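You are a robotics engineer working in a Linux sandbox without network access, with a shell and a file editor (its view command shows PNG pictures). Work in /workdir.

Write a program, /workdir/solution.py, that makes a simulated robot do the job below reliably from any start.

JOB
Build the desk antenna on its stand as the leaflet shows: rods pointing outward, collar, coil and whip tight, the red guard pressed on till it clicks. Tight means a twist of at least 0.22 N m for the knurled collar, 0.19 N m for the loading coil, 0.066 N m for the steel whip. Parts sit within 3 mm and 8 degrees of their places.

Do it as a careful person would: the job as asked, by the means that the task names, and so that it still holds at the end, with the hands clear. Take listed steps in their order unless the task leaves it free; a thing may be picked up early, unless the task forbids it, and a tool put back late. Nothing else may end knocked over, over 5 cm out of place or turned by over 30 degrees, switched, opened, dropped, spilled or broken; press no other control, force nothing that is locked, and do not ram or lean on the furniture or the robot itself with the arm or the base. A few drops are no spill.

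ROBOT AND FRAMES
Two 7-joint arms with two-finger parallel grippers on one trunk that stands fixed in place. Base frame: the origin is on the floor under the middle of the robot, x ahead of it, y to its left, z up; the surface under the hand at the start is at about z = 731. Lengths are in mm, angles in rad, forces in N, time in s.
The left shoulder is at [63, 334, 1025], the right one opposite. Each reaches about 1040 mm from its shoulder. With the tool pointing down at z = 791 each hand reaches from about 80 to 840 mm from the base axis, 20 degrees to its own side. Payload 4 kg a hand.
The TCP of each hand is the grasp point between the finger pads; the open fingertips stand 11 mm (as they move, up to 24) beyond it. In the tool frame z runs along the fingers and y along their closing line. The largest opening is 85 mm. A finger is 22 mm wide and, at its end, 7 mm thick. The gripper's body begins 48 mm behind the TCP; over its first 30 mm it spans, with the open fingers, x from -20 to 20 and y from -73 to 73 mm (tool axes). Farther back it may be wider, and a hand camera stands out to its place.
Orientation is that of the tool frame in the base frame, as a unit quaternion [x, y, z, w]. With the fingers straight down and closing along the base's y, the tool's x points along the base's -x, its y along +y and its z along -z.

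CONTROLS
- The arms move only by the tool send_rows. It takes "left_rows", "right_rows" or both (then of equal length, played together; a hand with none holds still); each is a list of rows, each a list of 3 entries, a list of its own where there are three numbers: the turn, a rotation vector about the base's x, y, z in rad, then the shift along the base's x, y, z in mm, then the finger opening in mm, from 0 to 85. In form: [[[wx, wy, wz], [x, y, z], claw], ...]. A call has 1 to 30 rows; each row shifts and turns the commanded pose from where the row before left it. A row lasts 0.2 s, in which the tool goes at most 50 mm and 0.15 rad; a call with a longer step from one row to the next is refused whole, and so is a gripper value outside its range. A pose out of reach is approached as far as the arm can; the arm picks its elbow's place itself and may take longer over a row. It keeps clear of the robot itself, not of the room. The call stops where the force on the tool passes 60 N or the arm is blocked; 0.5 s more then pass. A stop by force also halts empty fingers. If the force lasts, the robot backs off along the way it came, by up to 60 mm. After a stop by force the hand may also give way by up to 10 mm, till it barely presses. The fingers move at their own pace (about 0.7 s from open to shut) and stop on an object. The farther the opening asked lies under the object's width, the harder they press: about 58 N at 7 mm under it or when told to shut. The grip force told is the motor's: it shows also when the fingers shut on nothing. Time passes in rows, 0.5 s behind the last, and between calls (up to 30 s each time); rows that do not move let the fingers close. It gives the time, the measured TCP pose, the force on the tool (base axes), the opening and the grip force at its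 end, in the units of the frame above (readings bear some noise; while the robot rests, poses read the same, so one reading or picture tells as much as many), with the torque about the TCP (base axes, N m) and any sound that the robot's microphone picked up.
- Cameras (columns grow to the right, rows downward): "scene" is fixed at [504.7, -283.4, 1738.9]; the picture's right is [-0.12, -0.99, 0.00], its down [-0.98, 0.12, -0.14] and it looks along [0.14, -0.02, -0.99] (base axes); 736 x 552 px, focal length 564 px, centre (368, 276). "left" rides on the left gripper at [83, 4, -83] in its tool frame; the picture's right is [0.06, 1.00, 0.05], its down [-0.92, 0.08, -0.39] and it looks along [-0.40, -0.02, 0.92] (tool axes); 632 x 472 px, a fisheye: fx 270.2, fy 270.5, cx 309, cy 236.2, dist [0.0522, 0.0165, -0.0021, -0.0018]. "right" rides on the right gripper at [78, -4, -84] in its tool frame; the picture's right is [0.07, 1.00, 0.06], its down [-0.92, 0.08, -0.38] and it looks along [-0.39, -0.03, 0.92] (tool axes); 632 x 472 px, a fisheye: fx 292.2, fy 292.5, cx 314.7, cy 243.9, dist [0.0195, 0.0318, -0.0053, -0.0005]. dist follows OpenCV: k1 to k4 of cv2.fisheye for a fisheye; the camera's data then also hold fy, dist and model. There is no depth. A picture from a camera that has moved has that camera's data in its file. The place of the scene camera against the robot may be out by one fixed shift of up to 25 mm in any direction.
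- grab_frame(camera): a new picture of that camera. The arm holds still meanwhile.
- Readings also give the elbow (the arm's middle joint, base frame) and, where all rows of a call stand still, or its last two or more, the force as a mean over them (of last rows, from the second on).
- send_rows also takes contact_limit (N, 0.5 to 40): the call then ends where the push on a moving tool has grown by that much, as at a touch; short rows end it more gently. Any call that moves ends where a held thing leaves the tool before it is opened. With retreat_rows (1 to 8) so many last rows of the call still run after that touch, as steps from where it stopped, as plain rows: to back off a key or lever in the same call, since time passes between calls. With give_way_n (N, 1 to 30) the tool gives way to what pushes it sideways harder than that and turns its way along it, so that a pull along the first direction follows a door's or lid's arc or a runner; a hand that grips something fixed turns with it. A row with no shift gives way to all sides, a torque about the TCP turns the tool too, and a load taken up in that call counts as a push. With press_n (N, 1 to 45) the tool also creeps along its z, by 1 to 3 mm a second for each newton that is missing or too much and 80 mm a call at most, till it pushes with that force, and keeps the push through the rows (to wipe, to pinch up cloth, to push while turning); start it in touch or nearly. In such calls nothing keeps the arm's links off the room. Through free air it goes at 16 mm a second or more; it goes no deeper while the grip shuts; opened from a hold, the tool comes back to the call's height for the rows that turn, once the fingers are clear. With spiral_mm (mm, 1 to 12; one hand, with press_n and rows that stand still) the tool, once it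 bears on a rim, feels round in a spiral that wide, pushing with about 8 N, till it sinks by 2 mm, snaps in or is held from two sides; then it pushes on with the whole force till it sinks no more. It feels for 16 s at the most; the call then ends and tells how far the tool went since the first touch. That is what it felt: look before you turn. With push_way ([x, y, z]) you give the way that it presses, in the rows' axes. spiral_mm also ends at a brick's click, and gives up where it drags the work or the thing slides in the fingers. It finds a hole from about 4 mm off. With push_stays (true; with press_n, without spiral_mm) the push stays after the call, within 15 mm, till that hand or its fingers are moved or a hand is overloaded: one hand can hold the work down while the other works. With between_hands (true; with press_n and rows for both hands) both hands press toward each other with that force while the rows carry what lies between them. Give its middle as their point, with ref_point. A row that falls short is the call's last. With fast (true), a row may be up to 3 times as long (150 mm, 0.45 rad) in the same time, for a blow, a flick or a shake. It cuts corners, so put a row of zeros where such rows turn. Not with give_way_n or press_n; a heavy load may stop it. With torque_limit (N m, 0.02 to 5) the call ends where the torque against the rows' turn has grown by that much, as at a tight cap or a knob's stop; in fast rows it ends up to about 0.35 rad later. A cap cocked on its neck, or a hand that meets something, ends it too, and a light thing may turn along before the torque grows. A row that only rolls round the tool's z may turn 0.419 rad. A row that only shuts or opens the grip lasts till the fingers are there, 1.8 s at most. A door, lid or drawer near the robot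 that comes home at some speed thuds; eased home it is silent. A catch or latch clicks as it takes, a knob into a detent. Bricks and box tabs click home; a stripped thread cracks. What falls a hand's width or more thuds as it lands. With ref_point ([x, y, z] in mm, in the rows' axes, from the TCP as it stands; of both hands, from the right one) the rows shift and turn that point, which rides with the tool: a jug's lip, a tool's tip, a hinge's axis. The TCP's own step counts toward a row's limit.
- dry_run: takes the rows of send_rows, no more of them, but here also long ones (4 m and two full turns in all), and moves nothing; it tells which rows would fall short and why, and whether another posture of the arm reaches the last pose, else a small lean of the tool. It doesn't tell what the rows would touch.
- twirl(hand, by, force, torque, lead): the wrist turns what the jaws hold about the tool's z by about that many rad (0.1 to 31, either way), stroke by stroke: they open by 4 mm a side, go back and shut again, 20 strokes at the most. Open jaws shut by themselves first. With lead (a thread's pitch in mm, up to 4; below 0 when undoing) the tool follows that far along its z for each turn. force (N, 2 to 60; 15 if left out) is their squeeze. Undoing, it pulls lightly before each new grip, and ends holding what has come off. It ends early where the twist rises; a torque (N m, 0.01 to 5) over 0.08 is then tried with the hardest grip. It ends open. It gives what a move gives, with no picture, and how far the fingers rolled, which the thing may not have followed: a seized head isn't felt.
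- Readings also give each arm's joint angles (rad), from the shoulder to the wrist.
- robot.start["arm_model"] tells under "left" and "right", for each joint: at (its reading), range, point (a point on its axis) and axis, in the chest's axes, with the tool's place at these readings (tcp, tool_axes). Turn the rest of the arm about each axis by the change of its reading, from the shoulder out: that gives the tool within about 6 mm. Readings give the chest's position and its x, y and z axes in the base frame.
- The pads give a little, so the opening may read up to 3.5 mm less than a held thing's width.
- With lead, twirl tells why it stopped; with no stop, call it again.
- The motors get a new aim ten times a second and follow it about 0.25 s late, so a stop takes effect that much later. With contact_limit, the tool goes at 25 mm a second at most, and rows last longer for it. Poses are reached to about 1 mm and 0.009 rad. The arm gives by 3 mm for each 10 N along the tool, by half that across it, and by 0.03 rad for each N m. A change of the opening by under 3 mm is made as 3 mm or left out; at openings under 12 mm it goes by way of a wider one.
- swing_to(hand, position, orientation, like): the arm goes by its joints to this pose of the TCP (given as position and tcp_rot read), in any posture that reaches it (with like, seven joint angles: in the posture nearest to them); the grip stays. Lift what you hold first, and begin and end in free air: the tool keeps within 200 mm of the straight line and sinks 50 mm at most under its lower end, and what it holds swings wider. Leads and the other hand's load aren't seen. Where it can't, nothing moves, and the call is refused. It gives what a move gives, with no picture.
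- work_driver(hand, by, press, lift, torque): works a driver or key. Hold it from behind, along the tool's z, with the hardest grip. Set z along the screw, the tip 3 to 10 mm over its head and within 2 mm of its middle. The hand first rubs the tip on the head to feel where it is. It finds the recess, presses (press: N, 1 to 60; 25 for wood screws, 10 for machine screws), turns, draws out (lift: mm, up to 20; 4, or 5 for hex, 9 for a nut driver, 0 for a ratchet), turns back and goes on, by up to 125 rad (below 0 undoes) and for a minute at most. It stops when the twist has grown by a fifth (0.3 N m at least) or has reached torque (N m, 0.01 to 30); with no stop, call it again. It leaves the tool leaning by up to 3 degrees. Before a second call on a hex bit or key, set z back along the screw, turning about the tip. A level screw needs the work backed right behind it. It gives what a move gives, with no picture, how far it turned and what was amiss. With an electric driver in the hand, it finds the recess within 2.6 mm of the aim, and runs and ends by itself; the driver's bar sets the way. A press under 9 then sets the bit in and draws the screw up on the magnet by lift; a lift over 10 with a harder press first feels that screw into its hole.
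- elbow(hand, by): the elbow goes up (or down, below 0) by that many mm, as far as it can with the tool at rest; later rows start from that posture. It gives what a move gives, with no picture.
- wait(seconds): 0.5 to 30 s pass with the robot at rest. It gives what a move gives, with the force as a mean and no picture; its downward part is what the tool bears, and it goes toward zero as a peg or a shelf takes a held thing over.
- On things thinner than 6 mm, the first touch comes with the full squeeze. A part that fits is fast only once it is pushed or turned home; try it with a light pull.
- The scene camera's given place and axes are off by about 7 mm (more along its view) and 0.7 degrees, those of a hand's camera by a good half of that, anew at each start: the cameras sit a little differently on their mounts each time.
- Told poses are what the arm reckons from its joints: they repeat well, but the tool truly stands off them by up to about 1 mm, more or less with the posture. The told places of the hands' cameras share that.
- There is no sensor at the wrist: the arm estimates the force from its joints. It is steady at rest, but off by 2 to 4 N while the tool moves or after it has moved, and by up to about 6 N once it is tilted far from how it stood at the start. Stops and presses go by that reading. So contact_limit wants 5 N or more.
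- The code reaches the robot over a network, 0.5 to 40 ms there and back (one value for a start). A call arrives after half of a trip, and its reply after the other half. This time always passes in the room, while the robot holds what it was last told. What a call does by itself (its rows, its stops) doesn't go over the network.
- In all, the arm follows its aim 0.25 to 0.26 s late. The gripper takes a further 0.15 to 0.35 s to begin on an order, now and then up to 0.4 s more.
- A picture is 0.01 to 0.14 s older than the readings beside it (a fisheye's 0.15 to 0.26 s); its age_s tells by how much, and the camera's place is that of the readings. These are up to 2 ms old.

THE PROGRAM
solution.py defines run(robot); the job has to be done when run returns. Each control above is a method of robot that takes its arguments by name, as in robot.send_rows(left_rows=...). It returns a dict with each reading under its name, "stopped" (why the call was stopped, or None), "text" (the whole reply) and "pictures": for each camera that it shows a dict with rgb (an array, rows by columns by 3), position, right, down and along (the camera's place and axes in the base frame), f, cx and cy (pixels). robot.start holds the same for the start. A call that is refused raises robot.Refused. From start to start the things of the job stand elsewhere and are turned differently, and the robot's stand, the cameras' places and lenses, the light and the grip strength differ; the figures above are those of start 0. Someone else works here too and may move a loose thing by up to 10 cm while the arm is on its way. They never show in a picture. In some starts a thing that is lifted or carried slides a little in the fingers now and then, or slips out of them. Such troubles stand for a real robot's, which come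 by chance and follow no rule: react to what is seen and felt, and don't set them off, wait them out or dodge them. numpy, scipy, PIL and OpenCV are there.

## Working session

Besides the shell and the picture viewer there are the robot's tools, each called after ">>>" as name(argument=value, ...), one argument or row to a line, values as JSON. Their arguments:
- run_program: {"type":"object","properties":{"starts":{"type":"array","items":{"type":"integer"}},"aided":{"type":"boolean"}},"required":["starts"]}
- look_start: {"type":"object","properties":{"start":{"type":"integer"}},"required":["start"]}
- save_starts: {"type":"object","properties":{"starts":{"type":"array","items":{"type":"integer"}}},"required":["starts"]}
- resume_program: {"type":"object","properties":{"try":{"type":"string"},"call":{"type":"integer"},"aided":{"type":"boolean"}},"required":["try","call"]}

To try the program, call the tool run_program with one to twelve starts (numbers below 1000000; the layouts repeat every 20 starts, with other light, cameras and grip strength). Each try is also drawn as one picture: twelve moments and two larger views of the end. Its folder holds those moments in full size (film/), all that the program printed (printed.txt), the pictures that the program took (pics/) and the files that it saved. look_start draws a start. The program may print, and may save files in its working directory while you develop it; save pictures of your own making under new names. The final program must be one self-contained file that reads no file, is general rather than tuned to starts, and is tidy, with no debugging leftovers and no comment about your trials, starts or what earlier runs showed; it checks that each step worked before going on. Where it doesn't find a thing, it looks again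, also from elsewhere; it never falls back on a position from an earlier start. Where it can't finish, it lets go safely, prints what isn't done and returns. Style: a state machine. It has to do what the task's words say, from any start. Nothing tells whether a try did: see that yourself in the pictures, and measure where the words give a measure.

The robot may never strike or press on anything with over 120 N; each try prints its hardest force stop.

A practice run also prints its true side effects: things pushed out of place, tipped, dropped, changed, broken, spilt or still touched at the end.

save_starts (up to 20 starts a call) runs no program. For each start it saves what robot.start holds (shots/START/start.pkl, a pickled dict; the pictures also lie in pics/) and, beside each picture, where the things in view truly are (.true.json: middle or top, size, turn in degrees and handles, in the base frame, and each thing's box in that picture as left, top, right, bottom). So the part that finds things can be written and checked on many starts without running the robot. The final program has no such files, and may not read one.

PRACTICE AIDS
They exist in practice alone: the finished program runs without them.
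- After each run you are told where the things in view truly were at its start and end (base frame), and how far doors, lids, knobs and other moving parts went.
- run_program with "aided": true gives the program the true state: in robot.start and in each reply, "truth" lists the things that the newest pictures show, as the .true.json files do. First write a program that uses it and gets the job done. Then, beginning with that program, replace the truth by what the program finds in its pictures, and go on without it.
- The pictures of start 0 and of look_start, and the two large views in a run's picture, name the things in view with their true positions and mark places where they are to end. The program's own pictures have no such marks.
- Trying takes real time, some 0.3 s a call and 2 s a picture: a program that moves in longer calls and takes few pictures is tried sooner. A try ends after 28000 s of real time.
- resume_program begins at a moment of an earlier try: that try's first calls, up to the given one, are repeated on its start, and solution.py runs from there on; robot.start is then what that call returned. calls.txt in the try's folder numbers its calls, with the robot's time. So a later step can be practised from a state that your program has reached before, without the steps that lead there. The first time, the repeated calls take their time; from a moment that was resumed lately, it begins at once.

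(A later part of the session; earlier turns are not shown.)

```bash
cd /workdir && sed -n '/> screw whip/,$p' runs/013_start2/log.txt | cut -c1-230 | awk 'NR<28 || NR>52'; echo ------; sed -n '/> screw collar/,/> release collar/p' runs/013_start2/log.txt | cut -c1-200 | tail -62
```

```text
> screw whip call 530 cpu 60 wall 1113
= stroke [170. -60.]
  # 531 925.7 28 torque_=0.3 [ 495.3 -312.5  979.1] F [-1.6 -5.2 -2.6] T -0.07 w 4.1 46 q [ 0.1  0.3  1.1 -1.8]  
  # 532 927.1 1 [ 495.7 -311.5  980. ] F [ 0.  -2.  -1.7] T -0.04 w 13.9 0 q [ 0.1  0.3  1.1 -1.8]  
= twist_on_opening -0.020 spin -77
  # 533 933.5 29 [ 500.5 -318.7  979.6] F [ 0.6 -1.6 -0.9] T -0.19 w 13.9 0 q [-1.1  0.4  1.6  2.2]  
  # 534 934.2 1 [ 499.6 -317.6  979.7] F [ 1.3 -1.8 -0.6] T -0.2 w 13.9 0 q [-1.1  0.4  1.6  2.2]  
  # 535 935.5 1 [ 499.7 -317.9  979.6] F [ 0.9 -1.9 -0.9] T -0.21 w 4.1 46 q [-1.1  0.4  1.6  2.2]  
  # 536 939.2 29 torque_=0.3 [ 495.6 -320.2  979.3] F [ 2.2 -1.3  0. ] T 0.03 w 4.1 46 q [-0.9  0.1  1.1  1.4] stopped in row 10 : the torque grew by the amount asked 
  # 537 940.4 1 [ 495.5 -320.2  979.2] F [ 1.7 -1.6 -0.3] T 0.03 w 13.9 0 q [-0.9  0.1  1.1  1.4]  
= twist_on_opening 0.002 spin 82
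  # 538 942.7 9 [ 499.8 -318.4  978.7] F [ 1.7 -1.2 -1.3] T -0.09 w 13.9 0 q [-1.1  0.4  1.6  2.2]  
  # 539 943.4 1 [ 499.6 -318.2  980.1] F [ 1.6 -1.6 -0.2] T 0.04 w 13.9 0 q [-1.1  0.4  1.6  2.2]  
  # 540 944.1 1 [ 499.6 -317.7  979.7] F [ 1.4 -1.3 -0.7] T 0.01 w 13.9 0 q [-1.1  0.4  1.6  2.2]  
  # 541 945.2 1 [ 499.4 -317.9  978.6] F [ 0.5 -1.8 -0.7] T 0.0 w 4.1 46 q [-1.1  0.4  1.6  2.2]  
  # 542 951.6 29 torque_=0.3 [ 495.6 -312.6  977.9] F [-1.4 -4.  -0.4] T 0.03 w 4.1 46 q [ 0.2  0.3  1.1 -1.7]  
  # 543 952.7 1 [ 495.3 -311.5  978.9] F [ 0.1 -0.7 -0.7] T -0.04 w 13.9 0 q [ 0.2  0.3  1.1 -1.7]  
  # 544 953.7 0 seconds=0.5 [ 495.3 -311.6  978.7] F [ 0.1 -0.6 -0.7] T -0.04 w 13.9 0 q [ 0.2  0.3  1.1 -1.7]  
  # 545 954.7 0 seconds=0.5 [ 495.3 -311.6  978.8] F [ 0.  -0.4 -1. ] T -0.04 w 13.9 0 q [ 0.2  0.3  1.1 -1.7]  
= twist_on_opening 0.077 spin -77
  # 546 957.8 12 [ 492.2 -318.6  978.4] F [ 1.7 -0.8  0.3] T 0.11 w 13.9 0 q [-0.6  0.   0.7  0.3]  
  # 547 958.5 1 [ 493.1 -316.6  975.8] F [ 1.3 -1.3  1.2] T 0.17 w 13.9 0 q [-0.6  0.   0.7  0.3]  
  # 548 959.2 1 [ 493.  -316.8  975.9] F [ 1.5 -1.3  1.3] T 0.17 w 13.9 0 q [-0.6  0.   0.7  0.3]  
  # 549 960.3 1 [ 493.1 -317.1  975.9] F [ 1.4 -2.1  1.1] T 0.17 w 4.1 46 q [-0.6  0.   0.7  0.3]  
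  # 550 961.2 2 [ 493.  -316.8  975.9] F [ 1.3 -2.1  0.4] T 0.08 w 4.1 46 q [-0.5  0.1  0.6  0.1]  
  # 551 962.8 1 [ 493.  -316.7  975.9] F [ 1.  -1.3  0.5] T 0.07 w 13.9 0 q [-0.5  0.1  0.6  0.1]  
= twist_on_opening 0.013 spin 10
  # 571 985.2 2 [ 493.3 -314.   975.5] F [ 0.6 -0.3 -0.1] T -0.07 w 4.1 46 q [-0.3  0.5  0.8 -1.2]  
  # 572 986.3 1 [ 493.5 -313.7  975.5] F [ 0.8 -0.4  0.2] T -0.04 w 13.9 0 q [-0.3  0.5  0.8 -1.2]  
= twist_on_opening -0.030 spin -38
  # 573 987.6 1 [ 493.3 -313.9  975.6] F [ 0.3 -1.   0.1] T -0.05 w 4.1 46 q [-0.3  0.5  0.8 -1.2]  
  # 574 988.5 2 [ 493.7 -313.7  975.5] F [ 0.5 -2.9 -0.2] T 0.02 w 4.1 46 q [-0.2  0.5  0.9 -1.3]  
  # 575 989.6 1 [ 493.8 -313.1  975.6] F [ 0.6 -0.3 -1.2] T 0.08 w 13.9 0 q [-0.2  0.5  0.9 -1.3]  
= twist_on_opening -0.053 spin -45
  # 576 991.0 1 [ 493.5 -313.5  975.6] F [-0.4 -0.9 -1. ] T 0.06 w 4.1 45 q [-0.2  0.5  0.9 -1.3]  
  # 577 991.9 2 [ 493.8 -313.2  975.5] F [ 0.4 -0.8 -1. ] T 0.12 w 4.1 46 q [-0.2  0.5  0.9 -1.5]  
  # 578 993.0 1 [ 493.8 -313.2  975.5] F [ 0.8 -0.2 -0.8] T 0.12 w 13.9 0 q [-0.2  0.5  0.9 -1.5]  
= twist_on_opening 0.003 spin -52
  # 579 994.1 1 [ 493.8 -313.2  975.5] F [ 0.7 -0.2 -0.9] T 0.13 w 4.1 46 q [-0.2  0.5  0.9 -1.5]  
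  # 580 995.7 2 [ 494.2 -313.   975.5] F [-0.4  0.2 -1.8] T 0.0 w 4.1 46 q [-0.2  0.5  1.  -1.6]  
  # 581 997.6 1 [ 494.4 -312.8  975.7] F [ 0.1  0.3 -1.2] T -0.04 w 13.9 0 q [-0.2  0.5  1.  -1.6]  
  # 582 998.6 0 seconds=0.5 [ 494.4 -312.8  975.9] F [ 0.   0.5 -1.3] T -0.04 w 13.9 0 q [-0.2  0.5  1.  -1.6]  
  # 583 999.6 0 seconds=0.5 [ 494.4 -312.8  975.9] F [ 0.1  0.4 -1.2] T -0.03 w 13.9 0 q [-0.2  0.5  1.  -1.6]  
= twist_on_opening 0.038 spin -58
  # 584 1000.9 1 [ 494.2 -313.   975.8] F [-0.5  0.  -1.3] T -0.07 w 4.1 46 q [-0.2  0.5  1.  -1.6]  
  # 585 1001.9 2 [ 494.6 -312.7  975.8] F [-0.3 -2.1 -1.3] T -0.03 w 4.1 46 q [-0.2  0.5  1.1 -1.7]  
  # 586 1003.0 1 [ 494.9 -312.1  976.1] F [ 0.5  0.3 -1.6] T -0.03 w 13.9 0 q [-0.2  0.5  1.1 -1.7]  
= twist_on_opening 0.007 spin -65
whip, screw: the part does not get tight
> recover whip call 586 cpu 60 wall 1302
Stopped: todo. Not done: whip, guard
------
  # 303 523.5 1 [ 496.2 -317.6  870.3] F [ 1.3 -1.1  0. ] T -0.07 w 28.1 23 q [-1.2  0.9  1.1  1.8]  
  # 304 531.8 29 torque_=0.3 [ 496.4 -319.1  869.2] F [ 1.8 -0.6  0. ] T -0.06 w 28.1 22 q [-0.1  0.1  0.8 -1.5]  
  # 305 533.2 1 [ 496.5 -319.   870.1] F [ 2.  -0.9 -1. ] T 0.02 w 36.0 0 q [-0.1  0.1  0.8 -1.5]  
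= twist_on_opening -0.080 spin -82
  # 306 539.5 29 [ 496.  -317.8  870.4] F [ 1.  -1.  -1.1] T -0.11 w 36.0 0 q [-1.2  0.9  1.1  1.8]  
  # 307 540.3 1 [ 495.7 -317.6  869. ] F [ 0.9 -1.2 -1.2] T -0.06 w 36.0 0 q [-1.2  0.9  1.1  1.8]  
  # 308 541.0 1 [ 496.8 -317.8  869.2] F [ 0.8 -0.7 -1.9] T -0.08 w 36.0 0 q [-1.2  0.9  1.1  1.8]  
  # 309 541.9 1 [ 496.5 -318.2  869.2] F [ 0.5 -0.8 -1.7] T -0.08 w 28.1 24 q [-1.2  0.9  1.1  1.8]  
  # 310 549.6 29 torque_=0.3 [ 496.9 -318.2  869.1] F [ 0.2 -1.6  0. ] T -0.11 w 27.2 21 q [-0.5  0.4  0.9 -0.4] stopped in row 21 : the torque grew by the amount asked 
  # 311 550.7 1 [ 496.9 -318.2  869.1] F [ 1.4 -1.5 -0.8] T -0.06 w 35.5 0 q [-0.5  0.4  0.9 -0.4]  
= twist_on_opening -0.050 spin -1
  # 312 555.1 19 [ 497.1 -318.3  868.5] F [ 1.  -1.5  0.2] T 0.0 w 35.5 0 q [-1.2  0.9  1.1  1.8]  
  # 313 555.8 1 [ 496.9 -318.2  869. ] F [ 0.9 -1.8  0. ] T 0.01 w 35.5 0 q [-1.2  0.9  1.1  1.8]  
  # 314 556.5 1 [ 496.4 -318.   869.2] F [ 1.1 -1.2  0.1] T -0.02 w 35.5 0 q [-1.2  0.9  1.1  1.8]  
  # 315 557.4 1 [ 496.2 -318.3  868.3] F [ 1.1 -1.   0.9] T 0.0 w 27.5 19 q [-1.2  0.9  1.1  1.8]  
  # 316 558.3 29 torque_=0.3 [ 496.3 -318.4  868.3] F [ 1.2 -0.4  0.8] T -0.03 w 27.5 19 q [-1.2  0.9  1.1  1.7] stopped in row 2 : the torque grew by the amount asked 
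  # 317 559.7 1 [ 496.3 -318.4  868.3] F [ 1.8  0.1 -0.4] T -0.04 w 35.5 0 q [-1.2  0.9  1.1  1.7]  
= twist_on_opening 0.010 spin 145
  # 318 560.4 1 [ 496.4 -318.3  868.5] F [ 1.7  0.  -0.8] T 0.01 w 35.5 0 q [-1.2  0.9  1.1  1.8]  
  # 319 561.7 1 [ 496.2 -318.4  868.5] F [ 1.8 -0.2 -0.3] T -0.03 w 27.2 19 q [-1.2  0.9  1.1  1.8]  
  # 320 562.6 29 torque_=0.3 [ 496.2 -318.3  868.4] F [ 1.6 -0.8 -0.6] T 0.14 w 27.5 20 q [-1.1  0.9  1.1  1.7] stopped in row 3 : the torque grew by the amount asked 
  # 321 564.2 1 [ 496.2 -318.3  868.4] F [ 1.4 -0.8 -0.6] T 0.03 w 36.0 0 q [-1.1  0.9  1.1  1.7]  
  # 322 565.2 0 seconds=0.5 [ 496.2 -318.2  868.4] F [ 1.3 -0.6 -0.6] T 0.03 w 36.0 0 q [-1.1  0.9  1.1  1.7]  
  # 323 566.3 0 seconds=0.5 [ 496.2 -318.2  868.4] F [ 1.2 -0.3 -0.6] T 0.02 w 36.0 0 q [-1.1  0.9  1.1  1.7]  
= twist_on_opening 0.114 spin 142
  # 324 567.0 1 [ 496.3 -318.2  868.5] F [ 0.8 -0.7 -0.4] T -0.12 w 36.0 0 q [-1.2  0.9  1.1  1.8]  
  # 325 568.1 1 [ 496.3 -318.4  868.5] F [ 1.1 -0.5 -0.2] T -0.14 w 27.2 19 q [-1.2  0.9  1.1  1.8]  
  # 326 569.0 29 torque_=0.3 [ 496.2 -318.3  868.4] F [ 0.7  0.  -0.4] T -0.05 w 27.2 18 q [-1.1  0.9  1.1  1.7] stopped in row 2 : the torque grew by the amount asked 
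  # 327 570.1 1 [ 496.2 -318.3  868.5] F [ 1.  -0.1 -0.5] T -0.05 w 35.5 0 q [-1.1  0.9  1.1  1.7]  
= twist_on_opening -0.000 spin 144
  # 328 570.8 1 [ 496.3 -318.2  868.7] F [ 1.2 -0.5 -0.3] T 0.05 w 35.5 0 q [-1.2  0.9  1.1  1.8]  
  # 329 572.1 1 [ 496.2 -318.4  868.7] F [ 0.9 -0.9 -0.3] T 0.0 w 27.5 18 q [-1.2  0.9  1.1  1.8]  
  # 330 575.4 29 torque_=0.3 [ 497.1 -316.7  868.2] F [ 1.6 -2.1  0.2] T 0.0 w 27.5 20 q [-0.9  0.6  1.   0.8] stopped in row 11 : the torque grew by the amount asked 
  # 331 576.5 1 [ 497.  -316.7  868.1] F [ 1.8 -1.6  0. ] T 0.0 w 36.0 0 q [-0.9  0.6  1.   0.8]  
= twist_on_opening -0.000 spin 79
  # 332 578.8 9 [ 495.6 -317.1  868.5] F [ 1.5 -1.2 -0.8] T 0.02 w 36.0 0 q [-1.1  0.9  1.1  1.8]  
  # 333 579.5 1 [ 495.3 -316.9  868.3] F [ 1.6 -1.  -1.2] T 0.0 w 36.0 0 q [-1.1  0.8  1.1  1.8]  
  # 334 580.2 1 [ 496.9 -318.9  868. ] F [ 1.7 -0.7 -0.8] T -0.05 w 36.0 0 q [-1.1  0.9  1.1  1.8]  
  # 335 581.0 1 [ 496.3 -317.5  868.1] F [ 1.7 -1.  -0.8] T 0.0 w 36.0 0 q [-1.1  0.9  1.1  1.8]  
  # 336 582.1 1 [ 495.9 -318.   868.2] F [ 1.5 -1.4 -0.6] T 0.08 w 27.5 18 q [-1.1  0.9  1.1  1.8]  
  # 337 591.2 29 torque_=0.3 [ 496.8 -318.   867.9] F [-1.9 -2.7 -1.5] T 0.14 w 28.1 23 q [-0.1  0.1  0.8 -1.5]  
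  # 338 592.3 1 [ 497.1 -318.3  868.4] F [ 0.6 -1.4 -1.1] T -0.08 w 35.2 0 q [-0.1  0.1  0.8 -1.5]  
  # 339 593.3 0 seconds=0.5 [ 497.1 -318.4  868.4] F [ 0.7 -1.5 -1.1] T -0.08 w 35.2 0 q [-0.1  0.1  0.8 -1.5]  
  # 340 594.3 0 seconds=0.5 [ 497.1 -318.4  868.4] F [ 0.8 -1.5 -1.1] T -0.08 w 35.2 0 q [-0.1  0.1  0.8 -1.5]  
= twist_on_opening 0.220 spin -82
  # 341 598.4 18 [ 496.4 -317.4  868.6] F [-0.2 -1.  -1.4] T 0.17 w 35.2 0 q [-0.8  0.6  0.9  0.5]  
  # 342 599.1 1 [ 496.3 -317.4  868.4] F [ 0.6 -1.  -1.4] T 0.18 w 35.2 0 q [-0.8  0.6  0.9  0.5]  
  # 343 599.9 1 [ 496.4 -318.2  868.4] F [ 0.8 -0.9 -1.5] T 0.13 w 35.2 0 q [-0.8  0.6  0.9  0.6]  
  # 344 601.2 1 [ 496.6 -318.2  868.5] F [ 1.5 -1.  -0.8] T 0.14 w 28.1 51 q [-0.8  0.6  0.9  0.6]  
  # 345 602.1 2 [ 496.8 -317.9  868.5] F [ 1.3 -0.7  0.2] T 0.27 w 28.1 50 q [-0.7  0.5  0.9  0.5]  
  # 346 603.5 1 [ 496.8 -317.8  868.5] F [ 0.8 -0.6 -0.1] T 0.1 w 35.5 0 q [-0.7  0.5  0.9  0.5]  
  # 347 604.5 0 seconds=0.5 [ 496.8 -317.8  868.4] F [ 0.4 -0.8 -0.2] T 0.1 w 35.5 0 q [-0.7  0.5  0.9  0.5]  
  # 348 605.5 0 seconds=0.5 [ 496.8 -317.8  868.5] F [ 0.7 -0.9 -0.2] T 0.09 w 35.5 0 q [-0.7  0.5  0.9  0.5]  
= twist_on_opening 0.173 spin 55
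  # 349 606.6 1 [ 496.8 -317.9  868.6] F [ 1.2 -0.8  0. ] T 0.09 w 27.5 50 q [-0.7  0.5  0.9  0.5]  
  # 350 607.5 2 [ 496.9 -317.9  868.5] F [ 1.5 -1.  -0.1] T 0.49 w 27.2 50 q [-0.7  0.5  0.9  0.4]  
  # 351 608.6 1 [ 496.8 -317.9  868.5] F [ 0.5 -0.9  0. ] T 0.09 w 36.4 0 q [-0.7  0.5  0.9  0.4]  
  # 352 609.6 0 seconds=0.5 [ 496.8 -317.9  868.5] F [ 0.8 -0.9  0. ] T 0.09 w 36.4 0 q [-0.7  0.5  0.9  0.4]  
  # 353 610.7 0 seconds=0.5 [ 496.8 -317.9  868.5] F [ 0.6 -1.  -0.1] T 0.09 w 36.4 0 q [-0.7  0.5  0.9  0.4]  
= twist_on_opening 0.400 spin 49
  # 354 611.8 3 [ 496.9 -317.7  868.3] F [ 1.6 -0.5  0. ] T -0.11 w 36.4 0 q [-0.6  0.4  0.9  0.1]  
> release collar call 354 cpu 51 wall 679
```

```bash
cd /workdir && grep -v '^  #' runs/013_start9/log.txt | cut -c1-200 | sed -n '4,200p' | grep -v '^>' | grep -v 'match pick'; echo; tail -32 runs/013_start9/log.txt | cut -c1-200
```

```text
   match calibrate stand 0.52
= calibrate (array([ 4.8, -0.1,  2.1]), np.float64(737.1), np.float64(0.954), 'stan[-0.2  0.2  0.2] y-161 t0')
= find [ 5.2 -0.2  1.9] 736.6 0.953 yaw 20.7 stan[ 462 -426]0.53 hub[ 478 -182]0.46 slee[ 628 -102]0.62 coll[ 673 -171]0.61 rod[ 675 -670]0.50 rod[ 447 -538]0.50 rod[ 370 -560]0.41 rod[ 629 -306]0.40 
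= choose sleeve [ 628.5 -102.1  736.6] mount=True cost 1.9 lean 30>30 open+16
= in_hand seen-held [-0.5 -0.  -0.2] slee[ 0.2 -0.9 -0.6] y-27 t0
= in_hand seen-held [-0.4  0.  -0.2] slee[-0.   1.6 -0.5] y128 t1
= locate_stand True [ 462.8 -426.3  736.6] stan[-0.2  0.7 -0.5] y-161 t0 
= lower above 0.3 [ 462.8 -426.3  757.9]
   match release sleeve 0.55
sleeve: in place
= release stan[-0.2  0.7 -0.5] y-161 t0 slee[-0.2  0.7 -0.7] y128 t0
= choose hub [ 478.6 -182.9  736.6] mount=True cost 1.7 lean 30>30 open+16
= in_hand seen-held [-0.2 -0.  -0.2] hub[-0.5  0.6 -0.8] y53 t0
= in_hand seen-held [-0.5  0.  -0.3] hub[-0.4  0.8 -0.4] y21 t0
= locate_stand True [ 463.  -426.2  736.6] stan[ 0.   0.8 -0.5] y-161 t0 
= lower above 0.3 [ 463.3 -426.   809.3]
   match release hub 0.49
hub: in place
= release stan[ 0.   0.8 -0.5] y-161 t0 hub[ 0.3  0.6 -0.4] y21 t0
= choose rod [ 629.4 -306.3  736.6] mount=True cost 4.4 lean 10>10 open+16
= in_hand seen-held [0.6 0.  0.4] rod[-0.8 -0.7 -0. ] y5 t0
= in_hand seen-held [ 0. -0.  0.] rod[-0.8 -0.8 -0.4] y21 t0
= locate_stand True [ 462.5 -426.7  736.6] stan[-0.5  0.3 -0.5] y-161 t0 hub [ 462.4 -427.   809. ] 20.9 hub[-0.6 -1.  -0.4] y21 t0
= lower above 0.2 [ 482.2 -419.6  813. ]
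   match release rod 0.24
rod: in place
= release stan[-0.5  0.3 -0.5] y-161 t0 rod[-1.8 -0.1  0.2] y21 t1
= choose rod [ 447.6 -538.5  736.6] mount=True cost 4.4 lean 10>10 open+16
= in_hand seen-held [0.3 0.  0.2] rod[ 0.1  0.5 -0. ] y-84 t0
= in_hand seen-held [-0.3 -0.  -0.2] rod[-0.  -0.1 -0.7] y-69 t0
= locate_stand True [ 462.8 -426.8  736.6] stan[-0.2  0.2 -0.5] y-161 t0 hub [ 462.5 -425.4  809. ] 19.8 hub[-0.5  0.6 -1.4] y20 t1
= lower above 0.4 [ 469.6 -445.   813.2]
   match release rod 0.43
rod: in place
= release stan[-0.2  0.2 -0.5] y-161 t0 rod[-0.7  1.5  1.2] y-70 t3
= choose rod [ 370.6 -560.9  736.6] mount=True cost 4.5 lean 10>10 open+16
= in_hand seen-held [-0.5 -0.  -0.3] rod[-0.2  0.4 -0. ] y-146 t0
= in_hand seen-held [0.8 0.  0.5] rod[-0.1 -0.3 -0.3] y-160 t1
= locate_stand True [ 463.  -426.9  736.6] stan[-0.   0.1 -0.5] y-161 t0 hub [ 462.8 -425.5  809. ] 20.6 hub[-0.2  0.5 -1.4] y19 t3
= lower above 0.3 [ 443.8 -432.8  813.1]
   match release rod 0.28
rod: in place
= release stan[-0.   0.1 -0.5] y-161 t0 rod[-0.1  0.  -0.8] y-159 t0
= choose rod [ 675.8 -670.7  736.6] mount=True cost 8.9 lean 5>5 open+16
= in_hand seen-held [-0.2 -0.  -0.1] rod[-0.9 -0.5 -0. ] y-63 t0
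= in_hand seen-held [ 2.  -0.   1.5] rod[-0.6  0.   5.1] y110 t2
= locate_stand True [ 463.9 -427.3  736.6] stan[ 0.9 -0.3 -0.5] y-161 t0 hub [ 464.4 -426.9  809. ] 19.9 hub[ 1.4 -0.9 -0.4] y19 t0
= lower above 18.9 [ 458.2 -407.8  831.7]
= lower above 18.9 [ 458.1 -407.6  831.7]
= lower above 4.8 [ 455.8 -406.5  817.6]
= lower above 4.8 [ 455.9 -406.5  817.6]
= lower above 4.3 [ 454.4 -405.4  817.2]
= lower above 3.7 [ 455.7 -403.8  816.5]
rod, insert: the part does not go down into its place
Stopped: todo. Not done: rod, disc, collar, insulator, coil, whip, guard

  # 162 242.2 30 [ 477.2 -433.2  966.5] F [0.5 0.6 0.1] T 0.12 w 13.3 33 q [-0.3  0.   1.1  1.8]  
  # 163 244.3 8 [ 453.5 -404.8  875.7] F [-0.3  0.6  0.6] T 0.12 w 13.3 32 q [-0.3  0.1  0.9  2. ]  
  # 164 pic
= in_hand seen-held [ 2.  -0.   1.5] rod[-0.6  0.   5.1] y110 t2
= locate_stand True [ 463.9 -427.3  736.6] stan[ 0.9 -0.3 -0.5] y-161 t0 hub [ 464.4 -426.9  809. ] 19.9 hub[ 1.4 -0.9 -0.4] y19 t0
  # 165 245.1 1 [ 456.  -404.8  876. ] F [-0.1  1.   0.3] T 0.15 w 13.3 33 q [-0.3  0.1  0.9  2. ]  
  # 166 245.8 1 [ 456.4 -404.1  876.1] F [-0.2  0.6  0.1] T 0.08 w 13.3 33 q [-0.3  0.1  0.9  2. ]  
  # 167 246.5 1 [ 456.8 -405.9  876.9] F [0.  0.6 0. ] T 0.05 w 13.3 32 q [-0.3  0.1  0.9  2. ]  
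  # 168 247.2 1 [ 456.2 -404.   875.7] F [0.2 0.7 0. ] T 0.05 w 13.3 32 q [-0.3  0.1  0.9  2. ]  
  # 169 247.9 1 [ 456.3 -404.1  875.8] F [0.2 0.6 0. ] T 0.04 w 13.3 32 q [-0.3  0.1  0.9  2. ]  
  # 170 248.6 1 [ 456.  -405.2  876.7] F [0.2 0.6 0. ] T 0.01 w 13.3 32 q [-0.3  0.1  0.9  2. ]  
  # 171 249.4 1 [ 456.6 -405.4  876. ] F [0.5 0.6 0.9] T 0.02 w 13.3 32 q [-0.3  0.1  0.9  2. ]  
> insert rod call 171 cpu 37 wall 252
  # 172 250.9 19 contact=7 [ 457.  -405.1  871.6] F [-0.4  0.3  2.3] T 0.09 w 13.3 32 q [-0.3  0.1  0.8  2. ] stopped in row 5 : the force on the tool changed by as much as was asked 
= lower above 18.9 [ 458.2 -407.8  831.7]
  # 173 252.3 18 contact=7 [ 456.9 -404.9  871.6] F [-0.6  0.4  2. ] T 0.02 w 13.3 32 q [-0.3  0.1  0.8  2. ] stopped in row 5 : the force on the tool changed by as much as was asked 
= lower above 18.9 [ 458.1 -407.6  831.7]
  # 174 257.8 3 press_n=9 spiral_=3 [ 454.5 -402.8  857.6] F [-1.1 -0.8  3. ] T 0.1 w 13.3 32 q [-0.3  0.1  0.8  2. ] stopped in row 3 : it sank and bears again, or is held from two sides {'the right 
  # 175 259.3 7 contact=7 [ 454.7 -402.8  857.5] F [-1.2 -0.3  2.5] T 0.08 w 13.3 32 q [-0.3  0.1  0.8  2. ] stopped in row 5 : the force on the tool changed by as much as was asked 
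= lower above 4.8 [ 455.8 -406.5  817.6]
  # 176 260.6 7 contact=7 [ 454.8 -402.8  857.5] F [-1.2 -0.1  2.4] T 0.05 w 13.3 32 q [-0.3  0.1  0.8  2. ] stopped in row 4 : the force on the tool changed by as much as was asked 
= lower above 4.8 [ 455.9 -406.5  817.6]
  # 177 277.7 3 press_n=9 spiral_=4 [ 454.5 -401.2  856.6] F [-0.2  0.8  6.3] T 0.06 w 13.3 32 q [-0.3  0.1  0.8  2. ]  {'the right tool went since the ': [-0.5, 1.3, -0.7]}
  # 178 279.0 6 contact=7 [ 453.4 -401.6  857. ] F [-1.   0.2  1.1] T -0.05 w 13.3 32 q [-0.3  0.1  0.8  2. ] stopped in row 4 : the force on the tool changed by as much as was asked 
= lower above 4.3 [ 454.4 -405.4  817.2]
  # 179 296.1 3 press_n=9 spiral_=5 [ 454.5 -399.7  856.1] F [-3.7 -4.8  7.7] T 0.1 w 13.3 33 q [-0.3  0.2  0.8  2. ]  {'the right tool went since the ': [0.9, 1.8, -0.4]}
  # 180 297.4 5 contact=7 [ 454.5 -399.9  856.3] F [-2.5 -3.3  1.8] T 0.05 w 13.3 32 q [-0.3  0.2  0.8  2. ] stopped in row 4 : the force on the tool changed by as much as was asked 
= lower above 3.7 [ 455.7 -403.8  816.5]
  # 181 314.5 3 press_n=9 spiral_=6 [ 450.6 -400.4  855.8] F [ 0.3 -3.9  8. ] T 0.18 w 13.6 32 q [-0.4  0.1  0.8  2. ]  {'the right tool went since the ': [-3.8, -0.7, -0.2]}
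rod, insert: the part does not go down into its place
> recover rod call 181 cpu 37 wall 350
Stopped: todo. Not done: rod, disc, collar, insulator, coil, whip, guard
```

```bash
cd /workdir && grep -v '^  #' runs/013_start3/log.txt | cut -c1-200 | sed -n '20,200p' | grep -v '^>' | grep -v 'match pick'; echo; tail -25 runs/013_start3/log.txt | cut -c1-250
```

```text
sleeve: in place
= release stan[ 0.5  0.5 -0.1] y-179 t0 slee[ 0.5 -0.5 -0.2] y44 t0
= choose hub [ 446.6 -308.7  743.2] mount=True cost 1.8 lean 25>25 open+16
= in_hand seen-held [-0.2  0.  -0.1] hub[ 0.  -0.1 -0.2] y127 t0
= in_hand seen-held [-0.1 -0.  -0.1] hub[-0.4 -0.1  0.6] y-91 t0
= locate_stand True [ 658.2 -254.7  743.2] stan[ 0.2  0.3 -0.1] y-179 t0 
= lower above 0.7 [ 658.3 -254.9  816.1]
   match release hub 0.37
hub: in place
= release stan[ 0.2  0.3 -0.1] y-179 t0 hub[ 0.4  1.3 -0.1] y-91 t0
= choose rod [ 554.  -126.4  743.2] mount=True cost 4.4 lean 10>10 open+16
= in_hand seen-held [-0. -0. -0.] rod[ 0.6  0.  -0.4] y-176 t0
= in_hand seen-held [-0.1 -0.  -0. ] rod[0.5 0.2 0.4] y179 t0
= locate_stand True [ 658.2 -254.3  743.2] stan[ 0.2  0.7 -0.1] y-179 t0 hub [ 658.1 -254.2  815.4] 179.1 hub[ 0.1  0.8 -0.1] y-91 t0
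= lower above 0.6 [ 638.1 -254.   819.8]
   match release rod 0.22
rod: in place
= release stan[ 0.2  0.7 -0.1] y-179 t0 rod[ 0.3 -0.3 -0.5] y179 t0
= choose rod [ 579.  -601.   743.2] mount=True cost 4.4 lean 10>10 open+16
= in_hand seen-held [-0.3  0.  -0.2] rod[ 0.3  0.9 -0.4] y-74 t1
= in_hand seen-held [ 0.6 -0.   0.4] rod[ 0.4 -0.4  0.3] y89 t1
= locate_stand True [ 658.6 -254.8  743.2] stan[ 0.6  0.2 -0.1] y-179 t0 hub [ 658.6 -255.5  815.4] 178.6 hub[ 0.6 -0.5 -0.1] y-91 t0
= lower above 0.7 [ 658.8 -234.6  819.8]
   match release rod 0.45
rod: in place
= release stan[ 0.6  0.2 -0.1] y-179 t0 rod[ 0.2 -0.7  0.5] y89 t1
= choose rod [ 755.8 -373.2  743.2] mount=True cost 8.6 lean 5>5 open+16
= in_hand seen-held [-0.2  0.  -0.1] rod[ 0.  -0.2 -0.4] y8 t0
= in_hand seen-held [-0.5  0.  -0.4] rod[ 0.4  0.1 -0. ] y-2 t0
= locate_stand True [ 658.2 -254.8  743.2] stan[ 0.2  0.2 -0.1] y-179 t0 hub [ 657.8 -255.   815.4] 177.0 hub[-0.2  0.  -1.1] y-93 t1
= lower above 0.5 [ 678.9 -256.   819.7]
   match release rod 0.48
rod: in place
= release stan[ 0.2  0.2 -0.1] y-179 t0 rod[-0.6 -0.3 -0.5] y-3 t0
= choose rod [ 789.  -644.9  743.2] mount=False cost 5.6 lean 15>15 open+16
= in_hand seen-held [-0.1 -0.  -0. ] rod[ 1.   1.  -0.4] y160 t0
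= lower above -0.2 [ 539.5 -708.3  743. ]
= choose rod [ 539.5 -708.3  743.2] mount=True cost 4.4 lean 10>10 open+16
= in_hand seen-held [-0.3 -0.  -0.2] rod[ 0.  -0.3 -0.4] y121 t0
rod, carry: the part slipped out of the fingers
Stopped: todo. Not done: rod, disc, collar, insulator, coil, whip, guard

  # 165 251.6 1 [ 538.  -705.4  790.6] F [-2.   0.2  0.4] T -0.04 w 13.6 30 q [ 0.3 -0.1  0.6 -0.3]  
  # 166 254.1 10 contact=7 [ 538.3 -706.   770.7] F [-1.6  1.8  5.2] T -0.07 w 13.6 30 q [ 0.2 -0.1  0.5 -0.3]  
= lower above -0.2 [ 539.5 -708.3  743. ]
  # 167 255.6 1 [ 538.2 -705.9  770.6] F [-0.6  1.   0.3] T -0.09 w 29.2 0 q [ 0.2 -0.1  0.5 -0.3]  
  # 168 256.9 4 [ 537.9 -705.7  813.3] F [-0.3  1.5  0.9] T -0.27 w 29.2 0 q [ 0.3 -0.1  0.6 -0.3]  
> choose rod call 168 cpu 34 wall 261
= choose rod [ 539.5 -708.3  743.2] mount=True cost 4.4 lean 10>10 open+16
> pick rod call 168 cpu 34 wall 261
  # 170 258.4 4 [ 535.5 -701.3  827.9] F [-1.9  0.7  0. ] T -0.11 w 29.2 0 q [ 0.2 -0.1  0.8 -0.3]  
  # 171 pic
   match pick rod 0.49
  # 172 260.8 9 contact=8 [ 535.3 -701.2  783.7] F [-1.   0.2  1. ] T -0.04 w 29.2 0 q [ 0.2 -0.2  0.7 -0.3]  
  # 173 261.5 1 [ 535.1 -701.4  784. ] F [-0.9  0.5  1.4] T -0.13 w 29.2 0 q [ 0.2 -0.2  0.7 -0.3]  
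  # 174 262.2 1 [ 536.8 -700.7  783.5] F [0.2 1.4 1. ] T -0.06 w 29.2 0 q [ 0.2 -0.2  0.7 -0.3]  
  # 175 263.1 1 [ 535.2 -701.   783.7] F [0.  1.3 1.8] T -0.14 w 29.2 0 q [ 0.2 -0.2  0.7 -0.3]  
  # 176 263.8 1 [ 535.9 -701.4  783.9] F [0.7 1.2 1.3] T -0.15 w 29.2 0 q [ 0.2 -0.2  0.7 -0.3]  
  # 177 264.9 1 [ 536.1 -701.3  783.9] F [1.1 0.9 0.8] T -0.17 w 13.3 29 q [ 0.2 -0.2  0.7 -0.3]  
  # 178 pic
= in_hand seen-held [-0.3 -0.  -0.2] rod[ 0.  -0.3 -0.4] y121 t0
  # 179 266.2 4 [ 536.1 -701.6  828.8] F [-1.1 -0.6 -0.5] T -0.12 w 13.3 29 q [ 0.2 -0.1  0.8 -0.3]  
> carry rod call 179 cpu 34 wall 269
  # 181 268.2 28 [ 563.1 -608.2  883.1] F [-1.7  3.5  0.7] T -0.31 w 0.0 22 q [ 0.1 -0.   1.   0. ] stopped in row 8 : the held thing left the tool {'heard': 'thud'}
rod, carry: the part slipped out of the fingers
> recover rod call 181 cpu 35 wall 271
Stopped: todo. Not done: rod, disc, collar, insulator, coil, whip, guard
```

```bash
cd /workdir && ls runs/013_start2 runs/013_start2/pics | head -150 | tr '\n' ' '; sed -n '/> choose coil call 376/,/> search coil/p' runs/013_start2/log.txt | cut -c1-200; cat mont.py; cat dev.py; cat ed.py build.sh
```

```text
runs/013_start2: calls.txt film film.png log.txt pics printed.txt replies.pkl snap solution.py  runs/013_start2/pics: 000_left.json 000_left.png 000_right.json 000_right.png 000_scene.json 000_scene.png 006_right.json 006_right.png 009_right.json 009_right.png 013_right.json 013_right.png 016_right.json 016_right.png 019_right.json 019_right.png 023_right.json 023_right.png 026_right.json 026_right.png 030_right.json 030_right.png 033_right.json 033_right.png 037_right.json 037_right.png 040_right.json 040_right.png 044_right.json 044_right.png 047_right.json 047_right.png 051_right.json 051_right.png 055_right.json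 055_right.png 060_right.json 060_right.png 066_right.json 066_right.png 081_right.json 081_right.png 085_right.json 085_right.png 090_right.json 090_right.png 095_right.json 095_right.png 109_right.json 109_right.png 113_right.json 113_right.png 122_right.json 122_right.png 125_right.json 125_right.png 128_right.json 128_right.png 133_right.json 133_right.png 136_right.json 136_right.png 140_right.json 140_right.png 143_right.json 143_right.png 148_right.json 148_right.png 157_right.json 157_right.png 160_right.json 160_right.png 171_right.json 171_right.png 175_right.json 175_right.png 185_right.json 185_right.png 188_right.json 188_right.png 192_right.json 192_right.png 196_right.json 196_right.png 203_right.json 203_right.png 206_right.json 206_right.png 209_right.json 209_right.png 215_right.json 215_right.png 226_right.json 226_right.png 231_right.json 231_right.png 237_right.json 237_right.png 242_right.json 242_right.png 252_right.json 252_right.png 256_right.json 256_right.png 260_right.json 260_right.png 264_right.json 264_right.png 398_right.json 398_right.png 401_right.json 401_right.png 409_right.json 409_right.png 413_right.json 413_right.png 418_right.json 418_right.png 421_right.json 421_right.png 424_right.json 424_right.png 435_right.json 435_right.png 438_right.json 438_right.png 441_right.json 441_right.png 445_right.json 445_right.png 448_right.json 448_right.png 451_right.json 451_right.png 454_right.json 454_right.png 465_right.json 465_right.png > choose coil call 376 cpu 53 wall 707
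  # 378 643.8 18 [ 420.2 -184.9  782.6] F [ 1.4 -0.8  0.6] T -0.02 w 85.2 0 q [-0.3  0.8  0.5 -1.3]  
  # 379 pic
   match tell_ends coil 0.38
= choose coil [ 491.5 -177.3  743.2] mount=False cost 16.5 lean 33>33 open+16
> pick coil call 379 cpu 54 wall 711
  # 381 648.9 17 [ 486.6 -193.6  811.6] F [ 2.  -0.3  3.5] T 0.02 w 44.0 0 q [-0.6  0.5  1.6  0.3]  
  # 382 pic
   match pick coil 0.43
  # 383 649.7 1 [ 485.5 -194.1  809.3] F [3.4 1.2 2.8] T -0.04 w 44.0 0 q [-0.6  0.5  1.6  0.2]  
  # 384 650.4 1 [ 485.  -194.3  808.9] F [3.6 2.2 2.2] T 0.0 w 44.0 0 q [-0.6  0.5  1.6  0.2]  
  # 385 651.1 1 [ 484.9 -194.5  809.1] F [3.1 2.1 2.5] T -0.02 w 44.0 0 q [-0.6  0.5  1.6  0.2]  
  # 386 652.2 9 contact=8 [ 485.3 -194.   807.8] F [ 3.6  1.7 -0.2] T 0.03 w 44.4 1 q [-0.7  0.5  1.6  0.2] stopped in row 3 : the force on the tool changed by as much as was asked 
  # 387 654.5 9 contact=8 [ 483.1 -198.1  763.6] F [-0.7 -0.2  0.1] T 0.2 w 40.5 0 q [-0.6  0.5  1.6  0.2]  
coil, pick: the hand met something on its way down
> recover coil call 387 cpu 54 wall 731
  # 388 655.2 1 [ 483.1 -198.2  763.9] F [-0.8 -0.5  0. ] T 0.18 w 40.5 0 q [-0.6  0.5  1.6  0.2]  
  # 389 656.3 3 [ 483.8 -198.8  808.6] F [-1.3 -0.9 -1.5] T -0.06 w 40.5 0 q [-0.6  0.5  1.6  0.2]  
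> search coil call 389 cpu 54 wall 732
import sys
from PIL import Image, ImageDraw
# usage: mont.py out cols scale rot crop(l,t,r,b or -) files...
out,cols,sc,rot,crop=sys.argv[1],int(sys.argv[2]),float(sys.argv[3]),int(sys.argv[4]),sys.argv[5]
ims=[]
for f in sys.argv[6:]:
    im=Image.open(f).convert('RGB')
    if crop!='-': im=im.crop(tuple(map(int,crop.split(','))))
    if rot: im=im.rotate(rot,expand=True)
    im=im.resize((int(im.width*sc),int(im.height*sc)),Image.LANCZOS)
    ImageDraw.Draw(im).text((3,3),f.split('/')[-1],fill=(255,255,0))
    ims.append(im)
w=max(i.width for i in ims);h=max(i.height for i in ims)
W=Image.new('RGB',(w*cols,h*((len(ims)+cols-1)//cols)))
for i,im in enumerate(ims): W.paste(im,(w*(i%cols),h*(i//cols)))
W.save(out)
import os
os.environ['OMP_NUM_THREADS']=os.environ['OPENBLAS_NUM_THREADS']='1'
from prod import *
import pickle,glob,time,sys
np.set_printoptions(suppress=True,precision=2,linewidth=170)
NAMES={'antenna stand':STAND,'copper sleeve':SLEEVE,'cross hub':HUB,'radial rod':ROD,'clamp disc':DISC,'knurled collar':COLLAR,'insulator':INSULATOR,'loading coil':COIL,'steel whip':WHIP,'tip guard':GUARD}
def loadview(f,bench):
    p,l=pickle.load(open(f,'rb'))[:2]
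    v=View(p,Pose(np.array(l['right_position']),Rotation.from_quat(l['right_tcp_rot']).as_matrix()),l['right_grip_width'],bench); v.name=f.split('/')[-1][:-4]; return v
def views_of(run,bench,pat='*'): return [loadview(f,bench) for f in sorted(glob.glob(f'runs/{run}/p*_{pat}.pkl'))]
def truth_things(T):
    st=[t for t in T if t['name']=='antenna stand'][0]; Z=st['foot_top_z'][0]; s=st['size'][2]/162; out=[]
    for t in T:
        k=NAMES.get(t['name'])
        if not k: continue
        c=np.array(t['centre'],float); R=turn(EZ*t['yaw']*DEG)
        if t['tilt']>45: R=R@turn(EY*90*DEG); p=c-R[:,2]*k.shape.high[2]*s/2; p[2]=Z+k.shape.high[0]*s
        else:
            p=np.array([c[0],c[1],Z+(6*s if k is WHIP else 0)])
            if k is ROD: p-=45*s*R[:,0]
        out.append(Thing(k,Pose(p,R)))
    return out,Z,s
def overlay(v,things,centre,half,size=300,dots=True):
    c=v.project(np.array(centre)); h=half*v.focal[0]/length(centre-v.camera.p); k=size/2/h
    M=np.array([[k,0,size/2-k*c[0]],[0,k,size/2-k*c[1]]]); im=cv2.warpAffine(np.clip(v.rgb,0,255).astype(np.uint8),M,(size,size),flags=cv2.INTER_CUBIC)
    for t in things if dots else ():
        for u in v.edges(t)[1]:
            q=M@[*u,1]; cv2.circle(im,(int(q[0]*16),int(q[1]*16)),14,(0,255,0),-1,cv2.LINE_AA,4)
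    return im
def sheet(f,ims,cols):
    ims=list(ims); ims+=[ims[0]*0]*(-len(ims)%cols)
    cv2.imwrite(f,np.vstack([np.hstack(ims[i:i+cols]) for i in range(0,len(ims),cols)])[...,::-1])
KINDS={k.name:k for k in (*NAMES.values(),HOLDER)}
def cal(n):
    (p,R,z,s),th=pickle.load(open(f'v/cal{n}.pkl','rb')); b=Bench(Pose(p,R),z,s)
    return b,[Thing(KINDS[k],Pose(p,R)) for k,p,R in th],views_of(f'011_start{n}',b)
def rectify(v,frame,ra,rb,ppm,gain=1,grid=10):
    u=np.arange(ra[0],ra[1],1/ppm);w=np.arange(rb[1],rb[0],-1/ppm)
    X=frame(np.stack([*np.meshgrid(u,w),np.zeros((len(w),len(u)))],-1))
    im=np.clip(gain*sample(v.rgb,v.project(X)),0,255).astype(np.uint8)
    if grid:
        for g in range(int(np.ceil(ra[0]/grid))*grid,int(ra[1]),grid): im[::5,int(round((g-ra[0])*ppm))]=(0,255,255) if g else (255,0,0)
        for g in range(int(np.floor(rb[1]/grid))*grid,int(rb[0]),-grid): im[int(round((rb[1]-g)*ppm)),::5]=(0,255,255) if g else (255,0,0)
    return im
def sub(f,*pairs):
    f='/workdir/src/'+f if '/' not in f else f; s=open(f).read()
    for a,b in zip(pairs[::2],pairs[1::2]):
        if isinstance(a,tuple):
            assert s.count(a[0])==1,(s.count(a[0]),a[0]); i=s.index(a[0]); j=s.index(a[1],i+1) if a[1] else len(s); s=s[:i]+b+s[j:]
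        else:
            assert s.count(a)==1,(s.count(a),a); s=s.replace(a,b)
    open(f,'w').write(s)
#!/bin/sh
# build.sh -> prod.py ; build.sh dev [snapfile] -> solution.py with logging (optionally resuming) ; build.sh final -> solution.py = prod.py
cd /workdir; cat src/[a-z]_*.py > prod.py
[ "$1" = dev ] && cat prod.py devtail.py > solution.py
[ -n "$2" ] && echo "RESUME='/workdir/$2'" >> solution.py
[ "$1" = final ] && cp prod.py solution.py
python3 -c "import prod,solution"
```

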